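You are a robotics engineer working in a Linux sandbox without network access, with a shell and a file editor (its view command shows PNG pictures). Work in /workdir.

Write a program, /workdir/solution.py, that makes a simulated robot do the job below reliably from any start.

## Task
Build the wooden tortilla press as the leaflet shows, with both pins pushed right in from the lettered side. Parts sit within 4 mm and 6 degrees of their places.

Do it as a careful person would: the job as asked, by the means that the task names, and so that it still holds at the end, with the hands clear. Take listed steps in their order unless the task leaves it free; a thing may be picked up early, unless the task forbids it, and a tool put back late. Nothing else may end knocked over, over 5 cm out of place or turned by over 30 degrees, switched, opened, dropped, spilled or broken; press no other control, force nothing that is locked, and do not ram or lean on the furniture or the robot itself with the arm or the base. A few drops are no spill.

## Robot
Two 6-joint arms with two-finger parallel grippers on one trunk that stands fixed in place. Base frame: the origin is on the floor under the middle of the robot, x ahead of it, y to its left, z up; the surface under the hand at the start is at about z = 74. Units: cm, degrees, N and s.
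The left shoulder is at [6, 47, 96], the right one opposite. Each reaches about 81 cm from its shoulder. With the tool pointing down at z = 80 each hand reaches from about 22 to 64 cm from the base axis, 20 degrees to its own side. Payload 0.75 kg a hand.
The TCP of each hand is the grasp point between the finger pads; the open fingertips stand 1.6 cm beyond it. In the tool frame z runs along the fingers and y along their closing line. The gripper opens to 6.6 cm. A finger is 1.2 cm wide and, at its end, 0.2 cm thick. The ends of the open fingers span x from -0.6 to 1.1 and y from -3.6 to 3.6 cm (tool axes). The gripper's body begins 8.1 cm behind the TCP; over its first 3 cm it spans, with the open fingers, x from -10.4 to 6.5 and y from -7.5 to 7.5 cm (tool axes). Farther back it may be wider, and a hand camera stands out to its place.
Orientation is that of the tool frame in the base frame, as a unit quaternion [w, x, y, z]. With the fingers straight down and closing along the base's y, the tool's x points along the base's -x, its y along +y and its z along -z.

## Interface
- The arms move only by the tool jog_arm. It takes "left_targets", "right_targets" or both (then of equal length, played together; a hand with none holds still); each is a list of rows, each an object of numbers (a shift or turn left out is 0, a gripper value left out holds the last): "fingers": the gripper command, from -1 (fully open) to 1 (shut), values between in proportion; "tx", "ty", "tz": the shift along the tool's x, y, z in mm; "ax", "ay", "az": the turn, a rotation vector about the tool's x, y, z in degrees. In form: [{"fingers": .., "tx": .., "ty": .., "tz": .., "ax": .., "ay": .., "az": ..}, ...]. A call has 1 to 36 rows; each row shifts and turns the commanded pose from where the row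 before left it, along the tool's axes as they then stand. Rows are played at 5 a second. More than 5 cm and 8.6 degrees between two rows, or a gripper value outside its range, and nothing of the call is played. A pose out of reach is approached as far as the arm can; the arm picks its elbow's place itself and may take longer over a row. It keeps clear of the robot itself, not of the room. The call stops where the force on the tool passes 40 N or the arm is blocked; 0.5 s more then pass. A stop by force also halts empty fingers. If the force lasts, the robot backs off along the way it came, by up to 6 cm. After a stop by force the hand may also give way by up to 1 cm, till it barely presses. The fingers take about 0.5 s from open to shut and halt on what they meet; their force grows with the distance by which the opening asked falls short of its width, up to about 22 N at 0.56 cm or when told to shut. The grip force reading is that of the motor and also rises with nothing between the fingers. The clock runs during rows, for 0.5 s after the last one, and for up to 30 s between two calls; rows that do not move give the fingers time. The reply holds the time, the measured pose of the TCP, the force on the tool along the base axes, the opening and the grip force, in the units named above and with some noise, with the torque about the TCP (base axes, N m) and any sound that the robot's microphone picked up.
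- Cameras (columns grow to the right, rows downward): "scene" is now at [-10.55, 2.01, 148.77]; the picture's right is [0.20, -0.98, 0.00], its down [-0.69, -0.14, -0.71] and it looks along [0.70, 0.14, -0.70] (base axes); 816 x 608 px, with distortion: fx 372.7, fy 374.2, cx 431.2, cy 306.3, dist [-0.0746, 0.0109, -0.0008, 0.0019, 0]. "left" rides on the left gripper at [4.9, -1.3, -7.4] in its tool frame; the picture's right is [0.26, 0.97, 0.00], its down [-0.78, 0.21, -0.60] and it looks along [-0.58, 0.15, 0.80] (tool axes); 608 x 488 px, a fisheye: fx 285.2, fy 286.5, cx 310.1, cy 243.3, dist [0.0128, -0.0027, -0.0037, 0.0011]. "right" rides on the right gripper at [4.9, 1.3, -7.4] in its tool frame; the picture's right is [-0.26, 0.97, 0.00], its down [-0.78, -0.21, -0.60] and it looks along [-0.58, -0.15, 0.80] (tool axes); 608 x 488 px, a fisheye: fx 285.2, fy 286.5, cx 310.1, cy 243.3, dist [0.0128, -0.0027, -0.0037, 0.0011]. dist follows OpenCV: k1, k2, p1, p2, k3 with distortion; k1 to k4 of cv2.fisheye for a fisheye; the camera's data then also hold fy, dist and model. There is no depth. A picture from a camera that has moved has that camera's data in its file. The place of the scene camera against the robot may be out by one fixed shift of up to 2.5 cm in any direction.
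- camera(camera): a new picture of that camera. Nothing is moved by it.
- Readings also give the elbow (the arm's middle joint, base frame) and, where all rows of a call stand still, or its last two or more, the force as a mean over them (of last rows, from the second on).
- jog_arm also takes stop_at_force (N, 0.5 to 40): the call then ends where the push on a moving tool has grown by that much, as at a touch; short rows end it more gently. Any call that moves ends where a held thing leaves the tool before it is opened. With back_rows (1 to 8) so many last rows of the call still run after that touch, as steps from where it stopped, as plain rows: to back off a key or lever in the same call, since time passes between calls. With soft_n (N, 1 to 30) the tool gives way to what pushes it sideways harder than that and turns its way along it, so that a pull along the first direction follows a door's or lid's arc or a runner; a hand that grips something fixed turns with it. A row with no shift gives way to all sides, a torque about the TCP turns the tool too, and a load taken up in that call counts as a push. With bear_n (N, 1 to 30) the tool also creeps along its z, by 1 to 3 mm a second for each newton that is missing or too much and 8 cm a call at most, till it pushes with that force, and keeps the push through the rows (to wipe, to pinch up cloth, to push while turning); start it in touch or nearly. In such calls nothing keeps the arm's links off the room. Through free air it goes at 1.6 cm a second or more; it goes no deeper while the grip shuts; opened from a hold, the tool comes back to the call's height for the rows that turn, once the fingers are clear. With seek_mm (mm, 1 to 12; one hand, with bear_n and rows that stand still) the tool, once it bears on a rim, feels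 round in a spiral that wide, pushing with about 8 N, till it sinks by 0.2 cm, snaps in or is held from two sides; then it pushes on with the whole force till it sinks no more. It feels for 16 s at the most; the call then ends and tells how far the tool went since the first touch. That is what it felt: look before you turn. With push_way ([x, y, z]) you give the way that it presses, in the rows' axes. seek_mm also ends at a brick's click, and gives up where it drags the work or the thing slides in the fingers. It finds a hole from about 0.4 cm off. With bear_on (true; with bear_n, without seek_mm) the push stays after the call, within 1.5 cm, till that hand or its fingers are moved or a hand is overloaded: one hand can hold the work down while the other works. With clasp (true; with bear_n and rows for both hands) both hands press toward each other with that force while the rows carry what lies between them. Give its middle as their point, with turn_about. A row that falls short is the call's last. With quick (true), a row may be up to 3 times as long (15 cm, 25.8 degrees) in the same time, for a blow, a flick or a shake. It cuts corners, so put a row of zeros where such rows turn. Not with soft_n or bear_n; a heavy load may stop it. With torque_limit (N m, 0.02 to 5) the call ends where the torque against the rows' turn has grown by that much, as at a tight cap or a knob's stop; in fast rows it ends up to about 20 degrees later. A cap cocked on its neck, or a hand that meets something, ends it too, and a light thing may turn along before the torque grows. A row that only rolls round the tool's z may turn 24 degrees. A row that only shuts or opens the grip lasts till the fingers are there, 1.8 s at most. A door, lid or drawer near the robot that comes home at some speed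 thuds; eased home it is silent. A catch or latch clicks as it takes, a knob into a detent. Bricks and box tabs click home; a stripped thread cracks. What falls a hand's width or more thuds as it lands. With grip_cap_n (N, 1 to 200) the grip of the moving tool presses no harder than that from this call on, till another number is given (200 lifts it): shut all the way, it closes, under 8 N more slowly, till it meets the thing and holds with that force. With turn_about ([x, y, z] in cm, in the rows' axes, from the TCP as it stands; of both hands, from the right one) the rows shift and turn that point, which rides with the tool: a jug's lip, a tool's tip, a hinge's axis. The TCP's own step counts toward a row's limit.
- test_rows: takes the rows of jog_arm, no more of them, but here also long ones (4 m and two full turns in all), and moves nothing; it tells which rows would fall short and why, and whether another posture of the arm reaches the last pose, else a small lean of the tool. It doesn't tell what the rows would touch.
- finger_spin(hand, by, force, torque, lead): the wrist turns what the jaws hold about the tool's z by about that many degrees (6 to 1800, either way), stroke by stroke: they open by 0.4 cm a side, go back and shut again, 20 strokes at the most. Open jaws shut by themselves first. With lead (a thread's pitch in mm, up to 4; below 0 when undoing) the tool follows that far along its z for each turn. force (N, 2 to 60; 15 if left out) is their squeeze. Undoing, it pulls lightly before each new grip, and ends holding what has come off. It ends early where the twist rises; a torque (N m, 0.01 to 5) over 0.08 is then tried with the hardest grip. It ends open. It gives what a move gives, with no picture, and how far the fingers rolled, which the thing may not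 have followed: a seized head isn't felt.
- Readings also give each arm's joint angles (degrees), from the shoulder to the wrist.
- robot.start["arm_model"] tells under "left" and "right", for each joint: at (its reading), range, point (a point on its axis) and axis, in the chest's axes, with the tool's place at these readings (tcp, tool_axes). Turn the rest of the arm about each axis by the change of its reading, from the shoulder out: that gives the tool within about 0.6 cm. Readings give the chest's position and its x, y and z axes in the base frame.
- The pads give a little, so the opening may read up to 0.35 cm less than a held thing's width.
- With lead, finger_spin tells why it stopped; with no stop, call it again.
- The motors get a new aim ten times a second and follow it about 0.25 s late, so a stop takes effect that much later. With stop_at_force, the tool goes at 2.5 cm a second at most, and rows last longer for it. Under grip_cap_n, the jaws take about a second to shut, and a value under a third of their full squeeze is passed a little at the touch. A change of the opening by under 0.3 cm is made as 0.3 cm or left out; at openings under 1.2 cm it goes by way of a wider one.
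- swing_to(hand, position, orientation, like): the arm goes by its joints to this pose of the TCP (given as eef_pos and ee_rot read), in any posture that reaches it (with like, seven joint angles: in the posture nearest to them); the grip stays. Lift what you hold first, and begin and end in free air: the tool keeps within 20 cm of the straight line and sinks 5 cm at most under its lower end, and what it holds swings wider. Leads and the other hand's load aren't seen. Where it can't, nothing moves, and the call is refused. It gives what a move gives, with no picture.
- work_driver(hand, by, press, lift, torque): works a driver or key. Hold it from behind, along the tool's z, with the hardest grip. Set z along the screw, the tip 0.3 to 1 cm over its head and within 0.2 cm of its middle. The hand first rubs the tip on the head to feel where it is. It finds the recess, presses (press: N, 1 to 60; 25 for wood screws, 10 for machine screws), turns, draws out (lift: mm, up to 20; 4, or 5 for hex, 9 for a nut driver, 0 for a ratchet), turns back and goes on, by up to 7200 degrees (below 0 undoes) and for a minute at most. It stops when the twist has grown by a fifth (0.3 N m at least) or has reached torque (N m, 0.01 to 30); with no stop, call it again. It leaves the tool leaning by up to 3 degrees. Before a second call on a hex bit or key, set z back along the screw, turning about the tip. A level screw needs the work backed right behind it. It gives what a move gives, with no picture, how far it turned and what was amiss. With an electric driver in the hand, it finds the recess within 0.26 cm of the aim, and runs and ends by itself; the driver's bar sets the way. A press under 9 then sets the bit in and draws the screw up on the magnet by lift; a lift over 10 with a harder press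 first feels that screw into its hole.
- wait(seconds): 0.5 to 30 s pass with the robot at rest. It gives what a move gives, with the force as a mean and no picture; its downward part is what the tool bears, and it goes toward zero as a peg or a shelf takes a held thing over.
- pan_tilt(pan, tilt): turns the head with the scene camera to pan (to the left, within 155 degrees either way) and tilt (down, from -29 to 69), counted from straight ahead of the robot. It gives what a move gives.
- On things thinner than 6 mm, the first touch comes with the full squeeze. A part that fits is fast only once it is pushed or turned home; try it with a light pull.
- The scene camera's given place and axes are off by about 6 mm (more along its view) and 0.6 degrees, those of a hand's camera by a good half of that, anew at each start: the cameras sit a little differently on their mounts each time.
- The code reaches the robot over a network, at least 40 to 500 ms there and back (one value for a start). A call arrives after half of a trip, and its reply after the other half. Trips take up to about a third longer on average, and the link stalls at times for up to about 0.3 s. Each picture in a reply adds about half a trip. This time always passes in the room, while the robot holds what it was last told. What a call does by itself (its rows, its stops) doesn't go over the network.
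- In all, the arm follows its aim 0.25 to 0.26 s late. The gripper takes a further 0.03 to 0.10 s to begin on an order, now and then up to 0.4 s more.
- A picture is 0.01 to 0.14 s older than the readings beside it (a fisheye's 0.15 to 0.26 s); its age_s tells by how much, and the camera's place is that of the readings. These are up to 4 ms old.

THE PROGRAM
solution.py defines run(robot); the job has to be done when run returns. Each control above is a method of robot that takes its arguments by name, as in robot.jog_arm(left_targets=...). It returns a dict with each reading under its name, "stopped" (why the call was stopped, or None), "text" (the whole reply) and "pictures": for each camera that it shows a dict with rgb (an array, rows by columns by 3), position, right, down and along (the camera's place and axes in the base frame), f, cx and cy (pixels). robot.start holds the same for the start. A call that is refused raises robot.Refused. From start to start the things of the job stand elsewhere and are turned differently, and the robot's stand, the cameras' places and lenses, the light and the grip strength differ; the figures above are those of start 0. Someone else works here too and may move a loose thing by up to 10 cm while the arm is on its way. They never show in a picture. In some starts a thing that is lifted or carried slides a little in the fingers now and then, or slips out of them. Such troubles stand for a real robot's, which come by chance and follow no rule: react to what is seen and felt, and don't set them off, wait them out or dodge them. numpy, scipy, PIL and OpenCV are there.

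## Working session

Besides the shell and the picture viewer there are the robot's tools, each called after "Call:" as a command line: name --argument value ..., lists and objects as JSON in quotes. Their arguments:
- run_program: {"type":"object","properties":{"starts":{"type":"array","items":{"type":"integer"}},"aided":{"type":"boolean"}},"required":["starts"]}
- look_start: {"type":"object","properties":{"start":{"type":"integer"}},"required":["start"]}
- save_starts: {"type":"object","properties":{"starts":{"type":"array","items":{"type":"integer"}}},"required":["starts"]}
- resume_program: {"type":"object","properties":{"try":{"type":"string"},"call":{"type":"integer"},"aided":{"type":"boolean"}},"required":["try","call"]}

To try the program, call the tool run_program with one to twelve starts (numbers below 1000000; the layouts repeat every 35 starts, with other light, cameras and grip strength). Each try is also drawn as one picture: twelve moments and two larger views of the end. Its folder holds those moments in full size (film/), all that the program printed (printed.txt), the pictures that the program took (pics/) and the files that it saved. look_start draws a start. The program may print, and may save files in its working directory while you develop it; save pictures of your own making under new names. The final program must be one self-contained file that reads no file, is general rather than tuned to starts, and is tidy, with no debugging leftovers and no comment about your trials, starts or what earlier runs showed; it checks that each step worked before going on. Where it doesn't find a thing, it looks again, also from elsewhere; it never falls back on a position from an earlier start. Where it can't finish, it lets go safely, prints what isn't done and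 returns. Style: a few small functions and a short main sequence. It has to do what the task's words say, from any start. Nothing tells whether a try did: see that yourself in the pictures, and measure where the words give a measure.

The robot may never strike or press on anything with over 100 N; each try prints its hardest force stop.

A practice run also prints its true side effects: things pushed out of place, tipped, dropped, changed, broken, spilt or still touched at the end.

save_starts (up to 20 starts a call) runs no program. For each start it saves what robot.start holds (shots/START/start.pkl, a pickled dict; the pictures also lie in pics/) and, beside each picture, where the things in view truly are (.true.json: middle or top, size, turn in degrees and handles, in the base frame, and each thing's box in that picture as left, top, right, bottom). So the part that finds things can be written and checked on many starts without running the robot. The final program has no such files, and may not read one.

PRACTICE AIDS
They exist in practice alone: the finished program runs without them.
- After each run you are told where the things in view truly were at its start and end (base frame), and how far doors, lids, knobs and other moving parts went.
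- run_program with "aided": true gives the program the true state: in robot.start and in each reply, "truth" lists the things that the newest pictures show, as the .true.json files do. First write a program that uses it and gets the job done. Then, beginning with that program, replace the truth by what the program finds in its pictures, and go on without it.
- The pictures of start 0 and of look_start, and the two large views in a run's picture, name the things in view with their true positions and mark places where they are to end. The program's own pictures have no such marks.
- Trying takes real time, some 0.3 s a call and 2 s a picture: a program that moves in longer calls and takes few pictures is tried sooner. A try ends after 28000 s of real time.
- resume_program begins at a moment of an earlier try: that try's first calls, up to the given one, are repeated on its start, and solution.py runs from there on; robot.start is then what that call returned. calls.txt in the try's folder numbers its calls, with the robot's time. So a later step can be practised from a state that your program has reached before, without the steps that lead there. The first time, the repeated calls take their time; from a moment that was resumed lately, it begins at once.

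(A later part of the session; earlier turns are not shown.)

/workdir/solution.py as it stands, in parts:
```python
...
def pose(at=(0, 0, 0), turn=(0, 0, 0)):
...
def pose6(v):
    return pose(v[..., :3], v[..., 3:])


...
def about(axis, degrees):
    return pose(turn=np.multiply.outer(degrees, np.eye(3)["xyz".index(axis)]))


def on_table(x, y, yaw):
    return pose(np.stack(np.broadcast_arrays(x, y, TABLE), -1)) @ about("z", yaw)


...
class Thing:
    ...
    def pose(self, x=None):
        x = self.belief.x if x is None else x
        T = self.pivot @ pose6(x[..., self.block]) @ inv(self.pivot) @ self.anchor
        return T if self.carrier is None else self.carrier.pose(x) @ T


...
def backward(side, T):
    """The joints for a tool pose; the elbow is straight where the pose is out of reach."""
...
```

View /workdir/v/a.png

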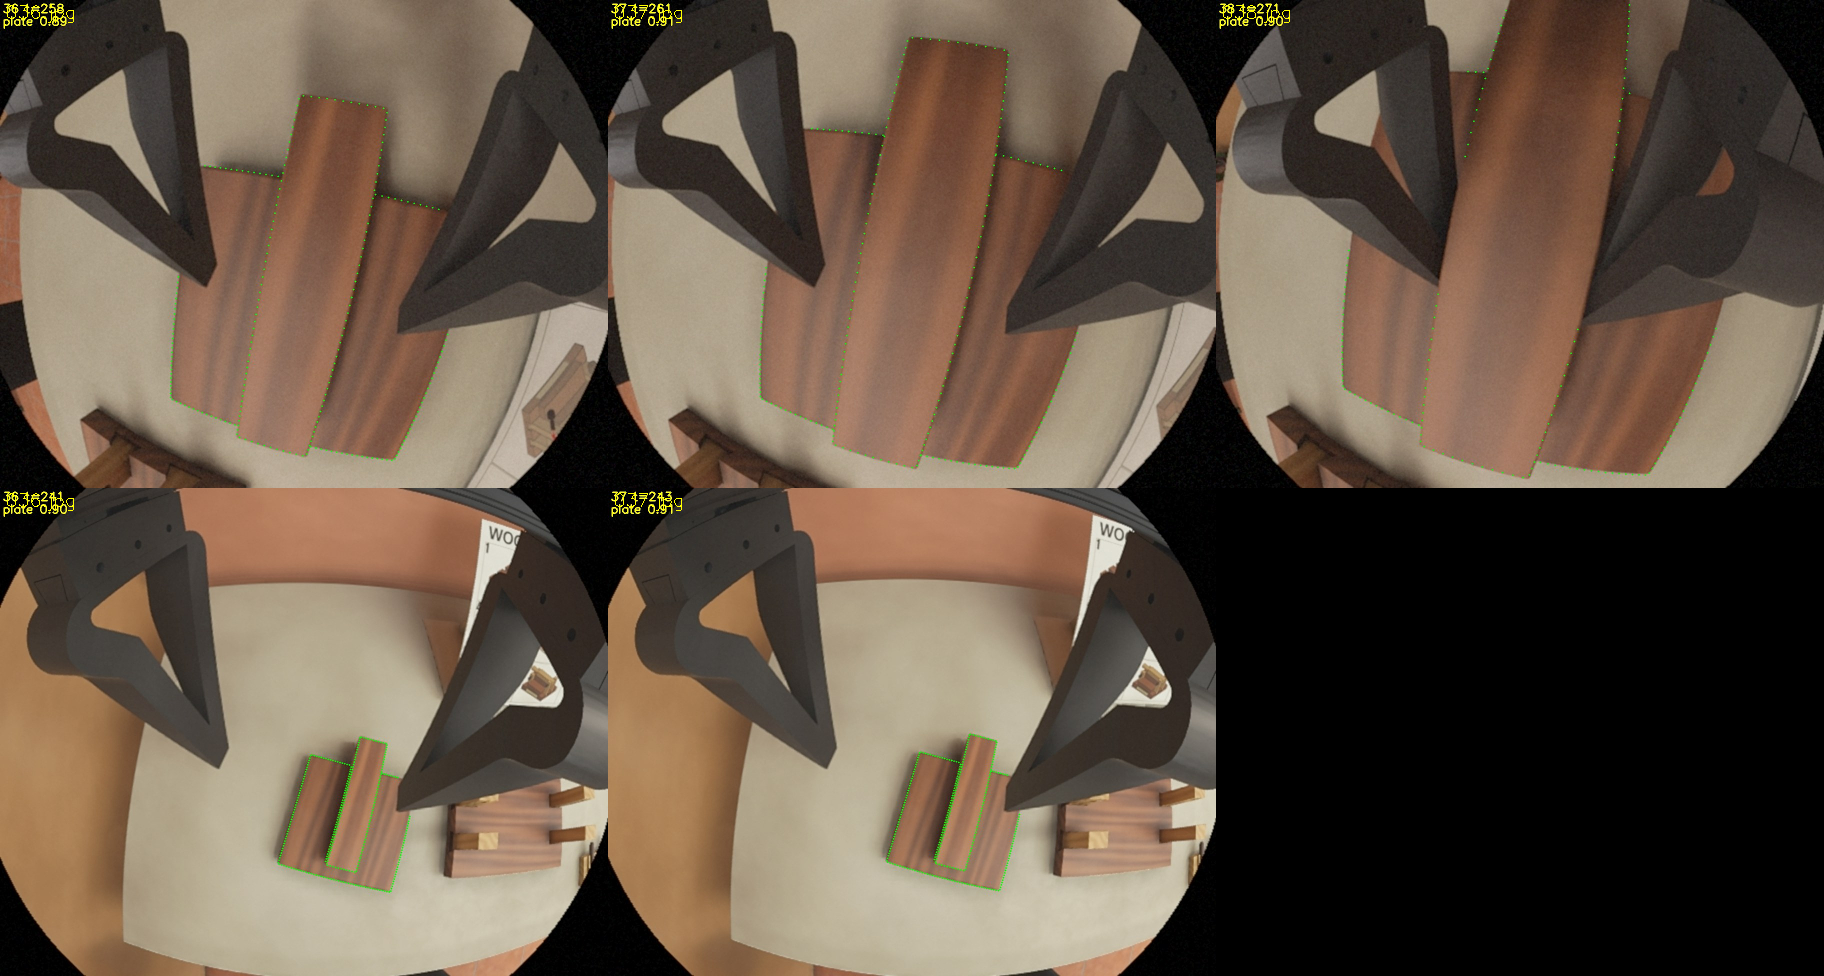

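View /workdir/runs/010_start1/film.png

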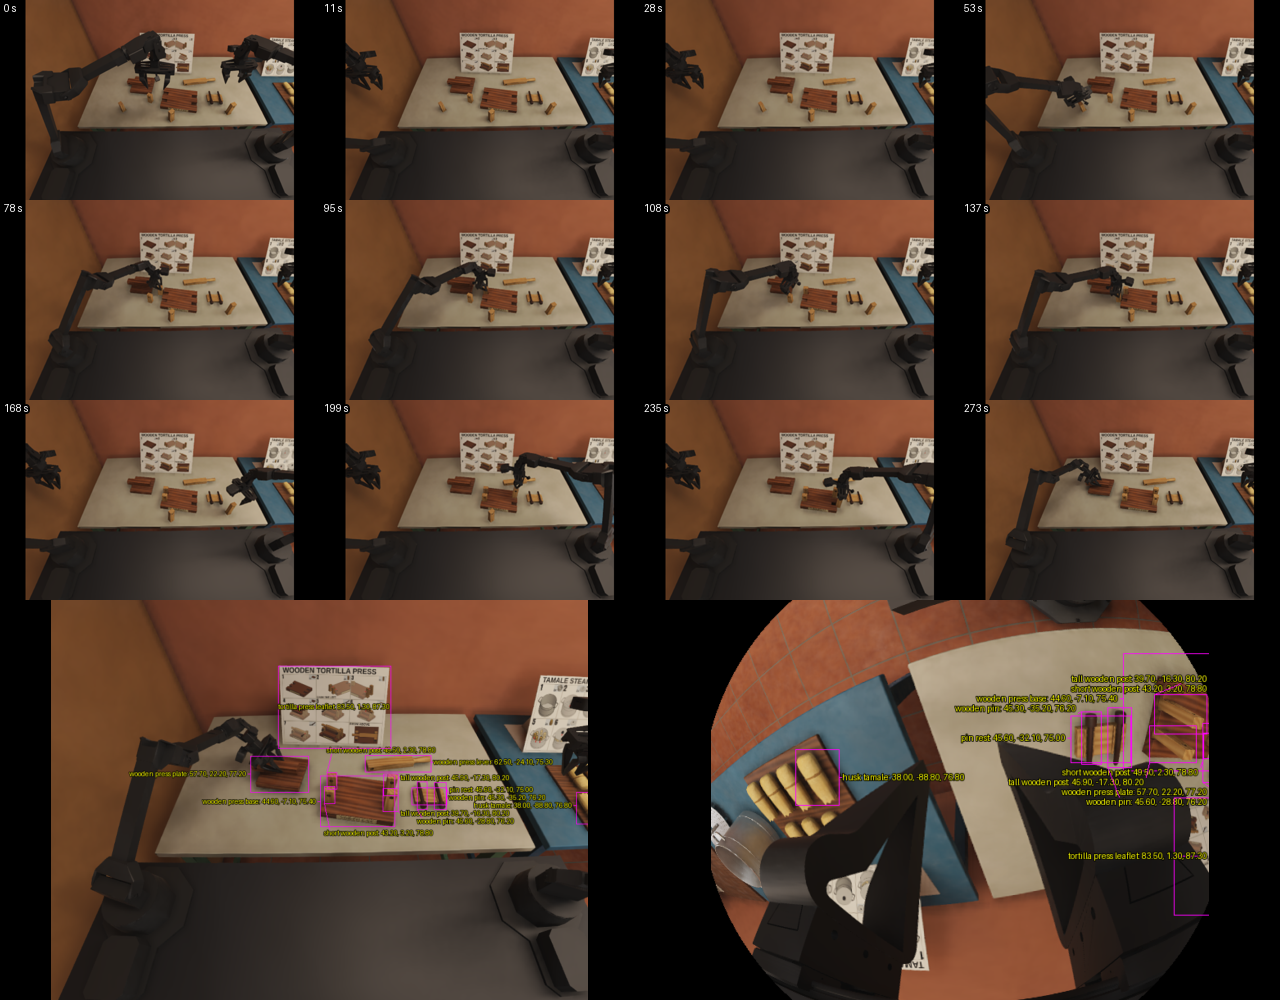

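```bash
cd /workdir; cat > t17.py <<'E'
import pickle,glob,numpy as np
import solution as S
np.set_printoptions(precision=1,suppress=True,linewidth=170)
R=[]
for f in sorted(glob.glob('runs/008_start*/log.pkl')):
    for tag,h,cmd,r,t in pickle.load(open(f,'rb')):
        if tag in('cam','scene'): continue
        R.append((r[h+'_joint angles'][3]-11.23,np.linalg.norm(r[h+'_contact_force']),r[h+'_joint angles'][5]))
R=np.array(R)
for a,b in((10,20),(20,25),(25,30),(30,40),(40,60),(60,130)):
    k=(R[:,0]>a)&(R[:,0]<=b); print(a,b,k.sum(),np.percentile(R[k,1],[50,90,100]) if k.any() else '')
G=S.pose((-0.7,0,4.3))@S.about('z',180)@S.about('y',40)@S.DOWN
for G in (S.pose6(np.array([-1.01,0,4.04,-61.56,0,169.14]))@S.DOWN,):
  for z in(0,3,6,9,12): print(S.backward(1,S.pose((0,0,z))@S.on_table(58.93,20.05,-98)@G))
G=S.pose6(np.array([-1.08,0,4.16,-31.26,0,177.27]))@S.DOWN
for z in(0,10,21): print(S.backward(1,S.pose((0,0,z))@S.on_table(48.9,28.7,166)@G@S.pose((0,0,-5.5))))
E
python3 t17.py
```

```text
10 20 6 [16.1 18.7 20.3]
20 25 25 [14.4 16.4 18.1]
25 30 13 [ 5.9 18.  18.9]
30 40 61 [ 5.5 14.  16.3]
40 60 185 [ 4.5 10.5 16.3]
60 130 579 [ 4.   7.8 13.5]
[-13.5  71.7  42.4 -43.5  68.3 -77.9]
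[-13.5  68.5  42.8 -42.8  70.4 -80. ]
[-13.5  65.7  42.2 -42.   72.8 -82.3]
[-13.5  63.3  40.9 -41.3  75.6 -84.9]
[-13.5  61.5  38.6 -40.7  78.8 -87.7]
[-21.5  63.3  41.5  -2.6  95.1  -7.3]
[-21.5  59.4  29.5  -2.7 110.9  -8.1]
[-21.5  64.3   0.   -3.7 135.5  -9.7]
```

```bash
cd /workdir; ls; cat src/a_geom.py src/b_vision.py
```

```text
__pycache__
build.py
cal4.pkl
calib.py
dbg.py
err8.pkl
kin.py
lay.py
lib0.py
mont.py
pics
runs
shots
sl.py
solution.py
src
start0
t1.py
t10.py
t11.py
t12.py
t13.py
t14.py
t15.py
t16.py
t17.py
t2.py
t3.py
t4.py
t5.py
t6.py
t7.py
t8.py
t9.py
tmp
top.py
v
vis.py
"""Builds the wooden tortilla press: posts, plate, pin, lever, pin.

The parts are found by their colours and outlines, and a Kalman filter keeps their places
together with the errors of the arms and cameras. Units are cm and degrees; a pose is a
4 x 4 matrix, and most functions also take stacks of poses.
"""
import cv2
import numpy as np
from numpy.linalg import inv, norm
from scipy.spatial.transform import Rotation

TABLE = 74.0
OPEN = 6.6


class Trouble(Exception):
    """A step did not go as planned."""


# ---------------------------------------------------------------- poses

def unit(v):
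    return v / (norm(v, axis=-1, keepdims=True) + 1e-12)


def pose(at=(0, 0, 0), turn=(0, 0, 0)):
    at, turn = np.broadcast_arrays(np.array(at, float), np.array(turn, float))
    T = np.zeros(at.shape[:-1] + (4, 4))
    turned = Rotation.from_rotvec(turn.reshape(-1, 3).copy(), degrees=True)
    T[..., :3, :3] = turned.as_matrix().reshape(at.shape + (3,))
    T[..., :3, 3], T[..., 3, 3] = at, 1
    return T


def pose6(v):
    return pose(v[..., :3], v[..., 3:])


def six(T):
    """Shift and rotation vector of a pose."""
    turn = Rotation.from_matrix(T[..., :3, :3].reshape(-1, 3, 3)).as_rotvec(degrees=True)
    return np.concatenate([T[..., :3, 3], turn.reshape(T.shape[:-2] + (3,))], -1)


def about(axis, degrees):
    return pose(turn=np.multiply.outer(degrees, np.eye(3)["xyz".index(axis)]))


def on_table(x, y, yaw):
    return pose(np.stack(np.broadcast_arrays(x, y, TABLE), -1)) @ about("z", yaw)


def heading(T):
    return np.degrees(np.arctan2(T[..., 1, 0], T[..., 0, 0]))


def put(T, points):
    return np.asarray(points, float) @ np.swapaxes(T[..., :3, :3], -1, -2) + T[..., None, :3, 3]


def between(A, B):
    """Poses along the straight way from A to B."""
    step = six(inv(A) @ B)
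    count = int(max(norm(step[:3]), norm(step[3:]) / 5)) + 1
    return A @ pose6(np.outer(np.arange(1, count + 1) / count, step))


def grid(*axes):
    return np.stack(np.meshgrid(*axes, indexing="ij"), -1).reshape(-1, len(axes))


# ---------------------------------------------------------------- shapes

def loft(x0, x1, near, far=None):
    """A convex piece between two (y, z) sections."""
    return np.array([[(x0, *p) for p in near], [(x1, *p) for p in (near if far is None else far)]], float)


def box(x0, x1, y0, y1, z0, z1):
    return loft(x0, x1, [(y0, z0), (y1, z0), (y1, z1), (y0, z1)])


def disc(radius, z=0.0, corners=20):
    angle = np.arange(corners) * 2 * np.pi / corners
    return np.c_[radius * np.cos(angle), z + radius * np.sin(angle)]


def bore(x, z, half_width):
    """The two rims of a pin hole."""
    return [(np.array([(x + a, s * half_width, b) for a, b in disc(0.69, z, 16)]), np.array([0.0, s, 0]))
            for s in (-1, 1)]


class Shape:
    """A solid of convex pieces, with points spread along its edges."""
    SHARP, ROUND, RIM = range(3)

    def __init__(self, tone, pieces, rims=(), bevel=0.0, step=0.35):
        self.tone, self.bevel = tone, bevel
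        self.pieces = [p.reshape(-1, 3) for p in pieces]
        self.corners = np.vstack(self.pieces)
        self.middle = (self.corners.min(0) + self.corners.max(0)) / 2
        self.planes = np.tile([0, 0, 0, -1.0], (len(pieces), max(p.shape[1] for p in pieces) + 2, 1))
        edges = [(a, b, out, out, self.RIM) for rim, out in rims for a, b in zip(rim, np.roll(rim, -1, 0))]
        for planes, (A, B) in zip(self.planes, pieces):
            n, A2, B2 = len(A), np.roll(A, -1, 0), np.roll(B, -1, 0)
            caps = [np.cross(C[1] - C[0], C[2] - C[0]) for C in (A, B)]
            out, on = unit(np.vstack([np.cross(A2 - A, B - A), *caps])), np.vstack([A, A[0], B[0]])
            out *= np.sign(((on - (A + B).mean(0) / 2) * out).sum(1))[:, None]
            planes[:n + 2] = np.c_[out, -(out * on).sum(1)]
            for i in range(n):
                edges += [(A[i], A2[i], out[i], out[n], self.SHARP), (B[i], B2[i], out[i], out[n + 1], self.SHARP),
                          (A[i], B[i], out[(i - 1) % n], out[i], self.ROUND if n > 8 else self.SHARP)]
        self.spread_points(edges, step)

    def spread_points(self, edges, step):
        """Samples the edges and drops the seams between pieces."""
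        counts = [max(1, round(norm(e[1] - e[0]) / step)) for e in edges]
        a, b, face1, face2, kind = (np.repeat(v, counts, 0) for v in map(np.array, zip(*edges)))
        points = a + (b - a) * np.concatenate([(np.arange(c) + 0.5) / c for c in counts])[:, None]
        along = unit(b - a)
        fill = np.mean([self.inside(points + 0.02 * (np.cos(t) * face1 + np.sin(t) * np.cross(along, face1)))
                        for t in (np.arange(24) + 0.5) * np.pi / 12], 0)
        keep = (kind == self.RIM) | np.where(kind == self.ROUND, fill < 0.55, (abs(fill - 0.5) > 0.1) & (fill < 0.9))
        self.points, self.along, self.face1, self.face2, self.kind, self.hollow = (
            v[keep] for v in (points, along, face1, face2, kind, fill > 0.55))

    def inside(self, points):
        return ((self.planes[..., :3] @ points.T + self.planes[..., 3:]).max(1) < 0).any(0)

    def hides(self, eye, points, shrink=0.02):
        """Which points lie behind the solid, seen from the eye."""
        rate = self.planes[..., :3] @ (points - eye).T
        rate = np.where(abs(rate) < 1e-9, 1e-9, rate)
        t = -(self.planes[..., :3] @ eye + self.planes[..., 3] + shrink)[..., None] / rate
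        return (np.where(rate < 0, t, 0).max(1).clip(0) < np.where(rate > 0, t, 1).min(1).clip(None, 1)).any(0)

    def seen(self, eye):
        """The edge points that the eye sees: places, directions, outward ways, and which are on the contour."""
        ray = unit(eye - self.points)
        lit1, lit2 = (self.face1 * ray).sum(1), (self.face2 * ray).sum(1)
        sharp, contour = self.kind == self.SHARP, (lit1 * lit2 < 0) & ~self.hollow
        ok = np.where(self.kind == self.ROUND, contour, np.maximum(lit1, lit2) > 0.12) | self.hollow & sharp
        ok[ok] = ~self.hides(eye, self.points[ok])
        corner = (self.face1 + self.face2) / (1 + (self.face1 * self.face2).sum(1))[:, None]
        out = unit(np.cross(self.along, ray))
        out *= np.where((corner * out).sum(1) < 0, -1, 1)[:, None]
        rounding = (np.where(contour[:, None], out, unit(corner)) - corner) * (sharp & ~self.hollow)[:, None]
        return (self.points + self.bevel * rounding)[ok], self.along[ok], out[ok], contour[ok]


def base_shape():
    pieces = [box(-12, 12, -8.5, 8.5, 0, 1.2), box(-8.2, 8.2, -8.5, 8.5, 1.2, 2.8)]
    for x0, x1 in (-12, -8.2), (8.2, 12):
        pieces.append(loft(x0, x1, [(-1.45, 1.2), (1.45, 1.2), (1.95, 2.8), (-1.95, 2.8)]))
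        pieces += [loft(x0, x1, [(s * 4.85, 1.2), (s * 8.5, 1.2), (s * 8.5, 2.8), (s * 4.35, 2.8)]) for s in (-1, 1)]
    return Shape("dark", pieces)


def post_shape(height):
    foot = loft(-1.6, 1.6, [(-1.6, 0), (1.6, 0), (1.1, 1.6), (-1.1, 1.6)])
    return Shape("light", [foot, box(-1.6, 1.6, -1.1, 1.1, 1.6, height)], bore(0, height - 2, 1.1), 0.04, 0.25)


def finger_shape(opening, sections):
    """Both fingers in the tool frame, from sections (z, x from, x to, thickness)."""
    pieces = []
    for s in -1, 1:
        rings = [[(x, s * (opening / 2 + y), z) for x, y in ((x0, 0), (x1, 0), (x1, thick), (x0, thick))]
                 for z, x0, x1, thick in sections]
        pieces += [np.array(pair) for pair in zip(rings, rings[1:])]
    return Shape("black", pieces, step=0.25)


FINGER = [(1.58, -0.11, 0.89, 0.09), (-2, -0.73, 1.83, 0.92), (-4, -1.2, 2.6, 3.6), (-8, -2, 2.6, 3.6)]
SHAPES = {
    "base": base_shape(),
    "short post": post_shape(7.3),
    "tall post": post_shape(10.1),
    "plate": Shape("dark", [box(-8, 8, -8, 8, 0, 2.2), box(-11.4, 6, -1.95, 1.95, 2.2, 5.2)],
                   bore(-9.8, 3.7, 1.95), 0.12),
    "lever": Shape("light", [box(-5.8, 12.95, -1.95, 1.95, 0, 2.6), loft(-12.95, -5.8, disc(1.14, 1.3))],
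                   bore(11.35, 1.3, 1.95), 0.03),
    "pin": Shape("dark", [loft(-2.3, -2.05, disc(0.85), disc(1.1)), loft(-2.05, 0, disc(1.1)),
                          loft(0, 8.3, disc(0.6)), loft(8.3, 9, disc(0.6), disc(0.28))], (), 0.03, 0.25),
    "pin rest": Shape("light", [box(-5.5, 5.5, -3, 3, 0, 1.6)]),
    "leaflet": Shape("paper", [np.array([[(x, y, z) for x, z in ((0, 0), (0.3, 0), (13.7, 26.5), (13.4, 26.5))]
                                         for y in (-21, 21)], float)], step=1),
}


# ---------------------------------------------------------------- pictures

def sample(image, pixels):
    flat = pixels.reshape(-1, pixels.shape[-2], 2).astype(np.float32)
    values = cv2.remap(image, flat, None, cv2.INTER_LINEAR, borderMode=cv2.BORDER_REPLICATE)
    return values.reshape(pixels.shape[:-1] + image.shape[2:])


def step_up(x):
    return 0.5 + 0.5 * np.tanh(x)


class Picture:
    """A picture with its lens, and maps of the tones that the things have against the table's colour."""

    def __init__(self, data, table_colour=None):
        self.data, self.size = data, np.array(data["rgb"].shape[1::-1])
        self.pose = pose(data["position"])
        self.pose[:3, :3] = Rotation.from_matrix(np.c_[data["right"], data["down"], data["along"]]).as_matrix()
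        rgb = cv2.GaussianBlur(data["rgb"].astype(np.float32), (0, 0), 0.6)
        self.colours = rgb @ np.float32([[1 / 3, 2, 0], [1 / 3, -2, 2], [1 / 3, 0, -2]])
        logs = np.log(cv2.GaussianBlur(rgb, (0, 0), 0.6) + 4) @ np.float32([[1, 0, 0], [-1, 1, 1], [0, -1, 0]])
        self.table_colour = self.find_table_colour(logs) if table_colour is None else table_colour
        red, yellow, bright = np.moveaxis(logs - self.table_colour, -1, 0)
        wood, dark = step_up((red + yellow - 0.24) / 0.08), step_up((red - yellow - 0.06) / 0.06)
        grey = (1 - wood) * step_up((red + yellow + 0.3) / 0.04) * step_up((bright + 0.9) / 0.1)
        paper = step_up((-red - yellow - 0.08) / 0.03)
        self.tones = {"dark": wood * dark, "light": wood * (1 - dark), "paper": grey * paper,
                      "table": grey * (1 - paper), "black": (1 - wood) * step_up((-bright - 1.1) / 0.2)}

    def find_table_colour(self, logs):
        points = put(inv(self.pose), grid(np.arange(36, 64), np.arange(-35, 45), [TABLE]))
        values = sample(logs, self.pixels(points[self.shows(points)]))
        return np.median(values[values[:, 2] > np.percentile(values[:, 2], 65)], 0)

    def pixels(self, points):
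        """Where points (camera frame) lie in the picture."""
        k, (x, y, z) = self.data["dist"], np.moveaxis(points, -1, 0)
        if self.data["model"] == "fisheye":
            r = np.hypot(x, y) + 1e-9
            angle = np.arctan2(r, z)
            scale = angle * np.polyval([*k[3::-1], 1], angle ** 2) / r
            u, v = x * scale, y * scale
        else:
            x, y = x / z, y / z
            r2 = x * x + y * y
            scale = np.polyval([k[4], k[1], k[0], 1], r2) + 2 * (k[2] * y + k[3] * x)
            u, v = x * scale + k[3] * r2, y * scale + k[2] * r2
        return np.stack([u * self.data["f"] + self.data["cx"], v * self.data["fy"] + self.data["cy"]], -1)

    def shows(self, points, others=()):
        """Which points are in the picture and not behind the other (shape, pose) pairs."""
        pixels = self.pixels(points)
        ok = ((pixels > 4) & (pixels < self.size - 5)).all(-1) & (points[..., 2] > 0.5 * norm(points, axis=-1))
        for shape, T in others:
            ok[ok] = ~shape.hides(inv(T)[:3, 3], put(inv(T), points[ok]), -0.1)
        return ok

    def outline(self, shape, T, others):
        """The visible edge points of a shape at T: pixels, normals, and pixels moved per cm and degree."""
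        points, along, _, contour = shape.seen(inv(T)[:3, 3])
        ok = self.shows(put(T, points), others)
        if shape.tone == "black":
            ok &= contour & (points[:, 2] > FINGER[1][0] + 0.05)
        points, along = points[ok], along[ok]
        pixels = self.pixels(put(T, points))
        rates = np.stack([self.pixels(put(T, points + 1e-3 * e)) - pixels for e in np.eye(3)], -1) / 1e-3
        normals = unit(np.einsum("nij,nj->ni", rates, along))[:, ::-1] * (1, -1)
        shift = np.einsum("ni,nij->nj", normals, rates)
        return pixels, normals, np.c_[shift, np.radians(np.cross(points, shift))]

    def edges_near(self, pixels, normals, reach):
        """Offsets and strengths of the colour steps along each normal."""
        steps = np.arange(-reach - 1, reach + 1.01, 0.5)
        line, side = pixels[:, None] + steps[:, None] * normals[:, None], normals[:, None, ::-1] * (1.2, -1.2)
        colours = sum(sample(self.colours, line + s * side) for s in (-1, 0, 1)) / 3
        slope = norm(colours[:, 2:] - colours[:, :-2], axis=2)
        a, b, c = slope[:, :-2], slope[:, 1:-1], slope[:, 2:]
        strength = np.clip(b / (0.15 * colours[:, 2:-2, 0] + 4) - 0.15, 0, 1) ** 1.5
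        return steps[2:-2] + 0.25 * np.clip((a - c) / (a - 2 * b + c - 1e-6), -1, 1), strength * (b > a) * (b >= c)

    def contrast(self, shape, poses, others=(), band=4.0):
        """For poses near the first one: how well the shape's tone ends at its contour (1 at best)."""
        eye = inv(poses[0])[:3, 3]
        points, _, out, contour = shape.seen(eye)
        out = out * band / self.data["f"] * norm(points - eye, axis=1)[:, None]
        ok = contour & self.shows(put(poses[0], points), others)
        ok[ok] = ~shape.hides(eye, (eye + 3 * (points + out - eye))[ok])
        ok = np.flatnonzero(ok)[::ok.sum() // 70 + 1]
        if len(ok) < 6:
            return np.zeros(len(poses))
        inner, outer = (sample(self.tones[shape.tone], self.pixels(put(poses, (points + s * out)[ok])))
                        for s in (-1, 1))
        return (inner - outer).mean(1)


def snap(picture, shape, T, prior, others, error, spreads):
    """Draws a shape's edges onto the picture's. Gives the score, the error of T and its covariance."""
    weight = inv(prior)
    for spread in spreads:
        pixels, normals, rates = picture.outline(shape, T @ pose6(error), others)
        if len(pixels) < 15:
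            return 0.0, error, prior
        offsets, strengths = picture.edges_near(pixels, normals, int(2.5 * spread + 1))
        step = np.zeros(6)
        for _ in range(5):
            misses = offsets - (rates @ step)[:, None]
            shares = strengths * np.exp(-0.5 * (misses / spread) ** 2)
            shares /= shares.sum(1, keepdims=True) + 0.05
            information = rates.T @ (rates * shares.sum(1)[:, None]) / (2 * spread ** 2) + weight
            pull = rates.T @ (shares * misses).sum(1) / (2 * spread ** 2) - weight @ (error + step)
            step += np.linalg.solve(information, pull)
        error = six(pose6(error) @ pose6(step))
    return shares.sum(1).mean() - 0.002 * error @ weight @ error, error, inv(information)


def fit(picture, shape, T, prior, others=()):
    """The best match of a shape that is expected at T (camera frame) with this covariance."""
    rates = picture.outline(shape, T, others)[2]
    doubt = np.sqrt(np.einsum("ni,ij,nj->", rates, prior, rates) / max(len(rates), 1))
    seeds = np.zeros((1, 6))
    if doubt > 3.5:
        random, root = np.random.default_rng(0), np.linalg.cholesky(prior).T
        for scale, band, keep in (1.2, 6, 40), (0.3, 4, 20), (0.1, 3, 4):
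            draws = seeds[random.integers(len(seeds), size=1500)] + scale * random.normal(size=(1500, 6)) @ root
            scores = picture.contrast(shape, T @ pose6(np.vstack([np.zeros(6), draws])), others, band)[1:]
            seeds = draws[np.argsort(0.003 * ((draws @ inv(root)) ** 2).sum(1) - scores)[:keep]]
        seeds = np.vstack([np.zeros(6), seeds])
    tries = [snap(picture, shape, T, prior, others, seed, spreads) for i, seed in enumerate(seeds)
             for spreads in ((2.5, 1.5, 1), (6, 4, 2.5, 1.5, 1))[:2 if i < 2 else 1]]
    return snap(picture, shape, T, prior, others, max(tries, key=lambda t: t[0])[1], (1, 0.8))
```

```bash
cd /workdir; cat src/c_world.py src/d_arm.py src/e_survey.py
```

```text
# ---------------------------------------------------------------- what is where

class Belief:
    """A Kalman filter over small errors, six numbers to a block."""

    def __init__(self):
        self.x, self.P = np.zeros(0), np.zeros((0, 0))

    def block(self, sigma):
        self.x, self.P = np.pad(self.x, (0, 6)), np.pad(self.P, (0, 6))
        block = slice(len(self.x) - 6, len(self.x))
        self.loosen(block, sigma)
        return block

    def loosen(self, block, sigma):
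        self.P[block, block] += np.diag(np.square(sigma))

    def reset(self, block, sigma):
        self.x[block] = self.P[block] = self.P[:, block] = 0
        self.loosen(block, sigma)

    def expect(self, pose_of):
        """A pose that depends on the state, its Jacobian and its covariance."""
        T = pose_of(self.x)
        J = six(inv(T) @ pose_of(self.x + 1e-3 * np.eye(len(self.x)))).T / 1e-3
        return T, J, J @ self.P @ J.T + np.diag(np.square([0.02] * 3 + [0.1] * 3))

    def learn(self, J, prior, error, covariance):
        gain = self.P @ J.T @ inv(prior)
        self.x += gain @ error
        self.P += gain @ (covariance - prior) @ gain.T


def lying(shift, turn):
    """The doubt about a thing that rests on a level surface."""
    return np.array([shift, shift, 0.03, 0.15, 0.15, turn])


class Thing:
    """A thing that is on the table, on another thing or in a hand."""

    def __init__(self, belief, kind):
        self.belief, self.kind, self.shape = belief, kind, SHAPES[kind]
        self.block = belief.block(np.zeros(6))
        self.carrier = self.anchor = self.pivot = None

    def settle(self, T, sigma, carrier=None, pivot=None):
        """Takes the thing to be at T; its doubt is about the pivot, in the carrier's axes."""
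        self.carrier, self.anchor = carrier, T if carrier is None else inv(carrier.pose()) @ T
        self.pivot = pose(self.anchor[:3, 3] if pivot is None else pivot)
        self.belief.reset(self.block, sigma)

    def loosen(self, sigma):
        self.belief.loosen(self.block, sigma)

    def pose(self, x=None):
        x = self.belief.x if x is None else x
        T = self.pivot @ pose6(x[..., self.block]) @ inv(self.pivot) @ self.anchor
        return T if self.carrier is None else self.carrier.pose(x) @ T


class View:
    """A picture in which things can be measured; eye_of gives the camera's pose for a state."""

    def __init__(self, world, picture, eye_of, screens=()):
        self.world, self.picture, self.eye_of, self.screens = world, picture, eye_of, list(screens)
        dbg.view(self)  #D

    def eye(self):
        return self.eye_of(self.world.belief.x)

    def others(self, *without):
        to_eye = inv(self.eye())
        return self.screens + [(t.shape, to_eye @ t.pose()) for t in self.world.known() if t not in without]

    def share_seen(self, thing):
        T = inv(self.eye()) @ thing.pose()
        return self.picture.shows(put(T, thing.shape.seen(inv(T)[:3, 3])[0]), self.others(thing)).mean()

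    def measure(self, thing, enough=0.7):
        """Fits the thing near where it is expected, and learns from the fit if it is good."""
        belief = self.world.belief
        T, J, prior = belief.expect(lambda x: inv(self.eye_of(x)) @ thing.pose(x))
        score, error, covariance = fit(self.picture, thing.shape, T, prior, self.others(thing))
        dbg.fitted(self, thing, T, error, covariance, score, enough)  #D
        if score >= enough:
            belief.learn(J, prior, error, covariance)
        return score >= enough


class Relief:
    """A height map of what stands on the table, widened by a margin."""
    CELL, CORNER, CELLS = 0.25, np.array([0, -90]), (440, 720)

    def __init__(self, things, margin):
        pieces = [put(t.pose(), piece) for t in things for piece in t.shape.pieces if t.kind != "leaflet"]
        pieces += [put(t.pose(), box(0.5 * z - 0.5, 20, -21, 21, 0, z).reshape(-1, 3))
                   for t in things if t.kind == "leaflet" for z in np.arange(1.5, 28, 1.5)]
        pieces.append(box(0, 18.5, -89, 89, 0, 83).reshape(-1, 3))
        self.map = np.full(self.CELLS, TABLE, np.float32)
        for piece in sorted(pieces, key=lambda p: p[:, 2].max()):
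            hull = cv2.convexHull(np.int32((piece[:, :2] - self.CORNER) / self.CELL)[:, ::-1].copy())
            cv2.fillConvexPoly(self.map, hull, piece[:, 2].max() + margin / 2)
        size = 2 * round(margin / self.CELL) + 1
        self.map = cv2.dilate(self.map, cv2.getStructuringElement(cv2.MORPH_ELLIPSE, (size, size)))

    def height(self, points):
        cells = np.clip(np.int32((points[..., :2] - self.CORNER) / self.CELL), 0, np.subtract(self.CELLS, 1))
        return self.map[cells[..., 0], cells[..., 1]]

    def gap(self, poses, points):
        """How far the lowest of the points stays above the map, for each pose."""
        points = put(poses, points)
        return (points[..., 2] - self.height(points)).min(-1)


# ---------------------------------------------------------------- arms

UPPER, FORE, HAND, BEND = 30.6, 30.0, 20.0, 11.23
DOWN = about("y", 180)


def forward(side, q):
    """The tool's pose for waist, shoulder, elbow, roll, pitch and spin."""
    T = pose((6, 47 * side, 96))
    for length, axis, angle in zip((0, 0, UPPER, FORE, 0, HAND), "zyyzyz", np.moveaxis(q, -1, 0)):
        T = T @ pose((0, 0, length)) @ about(axis, angle)
    return T


def backward(side, T):
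    """The joints for a tool pose; the elbow is straight where the pose is out of reach."""
    x, y, z = np.moveaxis(T[..., :3, 3] - HAND * T[..., :3, 2] - (6, 47 * side, 96), -1, 0)
    elbow = np.arccos(np.clip((x * x + y * y + z * z - UPPER ** 2 - FORE ** 2) / (2 * UPPER * FORE), -1, 1))
    shoulder = np.arctan2(np.hypot(x, y), z) - np.arctan2(FORE * np.sin(elbow), UPPER + FORE * np.cos(elbow))
    waist, shoulder, elbow = np.degrees([np.arctan2(y, x), shoulder, elbow])
    R = about("y", -shoulder - elbow) @ about("z", -waist) @ T
    wrist = [np.arctan2(R[..., 1, 2], R[..., 0, 2]), np.arccos(R[..., 2, 2].clip(-1, 1)),
             np.arctan2(R[..., 2, 1], -R[..., 2, 0])]
    return np.stack([waist, shoulder, elbow, *np.degrees(wrist)], -1)


def strain(q):
    """A cost that grows toward the ends of the joints' ranges and is infinite beyond them."""
    room = np.stack([q[..., 2] - 14, 150 - q[..., 2], 80 - q[..., 1], 110 - abs(q[..., 3]),
                     q[..., 4] - 12, 118 - q[..., 4], 168 - abs(q[..., 5])], -1)
    return np.where(room.min(-1) > 0, (np.clip(1 - room / 22, 0, 1) ** 2).sum(-1), np.inf)


def hand_points(opening):
    """Points on the outside of the gripper, in the tool frame."""
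    fingers = [(x, s * (opening / 2 + y), z) for s in (-1, 1) for z in np.linspace(1.6, -8, 9)
               for x in (0.17 * z - 0.4, 0.4, 1.3 - 0.25 * max(z, -5)) for y in (0, min(1.1 - 0.55 * z, 3.8))]
    body = grid(np.linspace(-10.4, 6.5, 9), np.linspace(-7.5, 7.5, 8), [-8.1])
    back = grid([-10.4, -2, 6.5], [-7.5, -2.5, 2.5, 7.5], [-11.1, -14])
    return np.vstack([fingers, body, back])


class Arm:
    """One arm with its camera. Poses are the true ones, as far as the filter knows them."""
    SLACK = np.array([0.12, 0.12, 0.12, 0.35, 0.35, 0.35])

    def __init__(self, world, name):
        self.world, self.robot, self.belief, self.name = world, world.robot, world.belief, name
        self.side = 1 if name == "left" else -1
        self.offsets = self.belief.block([1, 0.8, 0.85, 2.4, 1.7, 2.2])
        self.slack = self.belief.block(self.SLACK)
        self.drift, self.bias, self.load = np.zeros(6), np.zeros((2, 6)), None
        self.read(self.robot.start)
        self.aim, self.unsure = self.q - self.lag(self.q), True
        self.find_mount(Picture(self.robot.start["pictures"][name]))

    def read(self, reply):
        q = np.array(reply[self.name + "_joint angles"])[[0, 1, 3, 4, 5, 6]]
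        q = q * [-self.side, 1, 1, -self.side, 1, -self.side] + [0, BEND, -BEND, 0, 0, 0]
        places = forward(self.side, q + np.vstack([np.zeros(6), 0.1 * np.eye(6)]))[:, :3, 3]
        J = (places[1:] - places[0]).T / 0.1
        self.q = q + J.T @ np.linalg.solve(J @ J.T + 0.2 * np.eye(3), reply[self.name + "_eef_pos"] - places[0])
        self.opening = reply[self.name + "_gripper_width"]

    def find_mount(self, picture):
        """Finds the camera's place on the gripper from the fingertips in a picture."""
        self.table_colour = picture.table_colour
        T = inv(picture.pose) @ forward(self.side, self.q)
        prior = np.diag(np.square([0.3, 0.3, 0.4, 0.05, 0.05, 0.05]))
        score, error, _ = fit(picture, finger_shape(self.opening, FINGER[:2]), T, prior)
        dbg.log(self.name, "mount", score, error)  #D
        self.mount = inv(T @ pose(error[:3] * (score > 0.7)))

    def pose(self, x=None):
        x = self.belief.x if x is None else x
        return forward(self.side, self.q + x[..., self.offsets]) @ pose6(x[..., self.slack])

    def joints(self, T):
        """The readings at which the tool is at T."""
        return backward(self.side, T @ inv(pose6(self.belief.x[self.slack]))) - self.belief.x[self.offsets]

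    def look(self):
        picture = Picture(dbg.truth(self.robot.camera(camera=self.name))["pictures"][self.name], self.table_colour)
        self.belief.reset(self.slack, self.SLACK)
        screens = [(finger_shape(self.opening, FINGER), inv(self.mount))]
        return View(self.world, picture, lambda x: self.pose(x) @ self.mount, screens)

    def lag(self, q):
        """Reading less command of each joint: friction and sag, for the way in which it last went."""
        upper, fore = np.sin(np.radians([q[1], q[1] + q[2]]))
        rising = [-0.12, -0.1 + 0.36 * upper + 0.22 * fore, 0.15, -0.15, -0.17, -0.1] + self.bias[1]
        falling = [0.13, 0.22 + 1.44 * upper + 0.96 * fore, 0.68, 0.12, 0.27, 0.1] + self.bias[0]
        return falling + (rising - falling) * (self.drift + 1) / 2

    def play(self, rows):
        for start in range(0, len(rows), 36):
            reply = self.robot.jog_arm(**{self.name + "_targets": rows[start:start + 36]})
            self.read(reply)
            dbg.moved(self, reply)  #D
            if reply["stopped"]:
                self.drift[:] = 0
                self.aim, self.unsure = self.q - self.lag(self.q), True
                raise Trouble(f"the {self.name} arm was stopped: {reply['stopped']}")

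    def follow(self, way, speed, free=True):
        """Goes through these joint readings, at most speed cm a row, and makes up for the joints' lag."""
        way = np.vstack([self.q, way])
        tools = forward(self.side, way)
        steps = six(inv(tools[:-1]) @ tools[1:])
        lengths = np.maximum(norm(steps[:, :3], axis=1), abs(np.diff(way, axis=0)).max(1) / 2) + 1e-6
        marks = np.r_[0, np.cumsum(lengths)]
        ramp = np.arange(1, int(marks[-1] / speed + 0.7 * min(marks[-1], 4)) + 2)
        pace = np.cumsum(np.minimum(np.minimum(ramp, ramp[::-1]), 3))
        rows, last = [], self.q
        for q in np.array([np.interp(pace / pace[-1] * marks[-1], marks, joint) for joint in way.T]).T:
            self.drift = np.clip(self.drift + (q - last) / 0.08, -1, 1)
            last, before, self.aim = q, forward(self.side, self.aim), q - self.lag(q)
            step = six(inv(before) @ forward(self.side, self.aim))
            parts = int(max(norm(step[:3]) / 4.8, norm(step[3:]) / 8.3)) + 1
            stops = before @ pose6(np.outer(np.arange(parts + 1) / parts, step))
            rows += [dict(zip(("tx", "ty", "tz", "ax", "ay", "az"), map(float, row * (10, 10, 10, 1, 1, 1))))
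                     for row in six(inv(stops[:-1]) @ stops[1:])]
        self.play(rows + [{"tx": 0.0}])
        if free:
            self.bias += np.array([self.drift == -1, self.drift == 1]) * 0.4 * np.clip(self.q - last, -1, 1)

    def slide(self, T, speed=1.0, free=True):
        """A straight move."""
        self.follow(self.joints(between(self.pose(), T)), speed, free)

    def reach(self, T, within=0.12, point=(0, 0, 0), tries=5):
        """A straight move, repeated till a point of the tool is this near its place."""
        for _ in range(tries):
            self.slide(T)
            miss = norm(put(T, [point]) - put(self.pose(), [point]))
            dbg.log("    reach", miss)  #D
            if miss < within:
                return

    def hull(self):
        """Points on the gripper and on what it holds."""
        points = hand_points(self.opening)
        if self.load is None:
            return points
        shape = self.load.shape
        return np.vstack([points, put(inv(self.pose()) @ self.load.pose(), [*shape.points[::6], *shape.corners])])

    def travel(self, T):
        """Goes up, over whatever stands in the way, and down to T."""
        here, hull, relief = self.pose(), self.hull(), self.world.relief(1.5, self.load)
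        for level in max(here[2, 3], T[2, 3]) + np.arange(0, 22, 2):
            up, down = (self.joints(between(P, pose((0, 0, level - P[2, 3])) @ P)) for P in (here, T))
            across = np.linspace(up[-1], down[-1], 40)
            across[:, 2] = across[:, 2].clip(12)
            if relief.gap(forward(self.side, across + self.belief.x[self.offsets]), hull).min() > 1:
                break
        way = np.vstack([up, across, down[::-1], self.joints(T)])
        way[:, 2] = way[:, 2].clip(12)
        self.follow(way, 3.5 if self.load is None else 2.5)

    def grip(self, opening):
        self.play([{"fingers": float(np.clip(1 - 2 * opening / OPEN, -1, 1))}, {"tx": 0.0}])

    def park(self):
        """Goes out of the way; a swing there also makes the commanded pose known."""
        T = pose((30, 55 * self.side, 105)) @ DOWN
        if norm(self.pose()[:3, 3] - T[:3, 3]) > 4:
            self.travel(T)
        if self.unsure:
            aim = forward(self.side, self.aim)
            turn = np.roll(Rotation.from_matrix(aim[:3, :3]).as_quat(), 1)
            self.read(self.robot.swing_to(hand=self.name, position=aim[:3, 3].tolist(), orientation=turn.tolist()))
            self.bias[:], self.unsure = 0, False


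# ---------------------------------------------------------------- the table as a whole

class World:
    def __init__(self, robot):
        self.robot, self.belief = robot, Belief()
        self.arms = [Arm(self, "left"), Arm(self, "right")]
        self.things = [Thing(self.belief, kind) for kind in (
            "base", "leaflet", "pin rest", "plate", "lever", *["tall post", "short post", "pin"] * 2)]
        self.base = self.things[0]

    def known(self):
        return [t for t in self.things if t.anchor is not None]

    def loose(self, kind):
        return [t for t in self.known() if t.kind == kind and t.carrier is None]

    def relief(self, margin, *without):
        return Relief([t for t in self.known() if t not in without], margin)

    def survey(self):
        for arm in self.arms:
            arm.park()
        dbg.seed(self, self.robot.camera(camera="scene"), lying)
```

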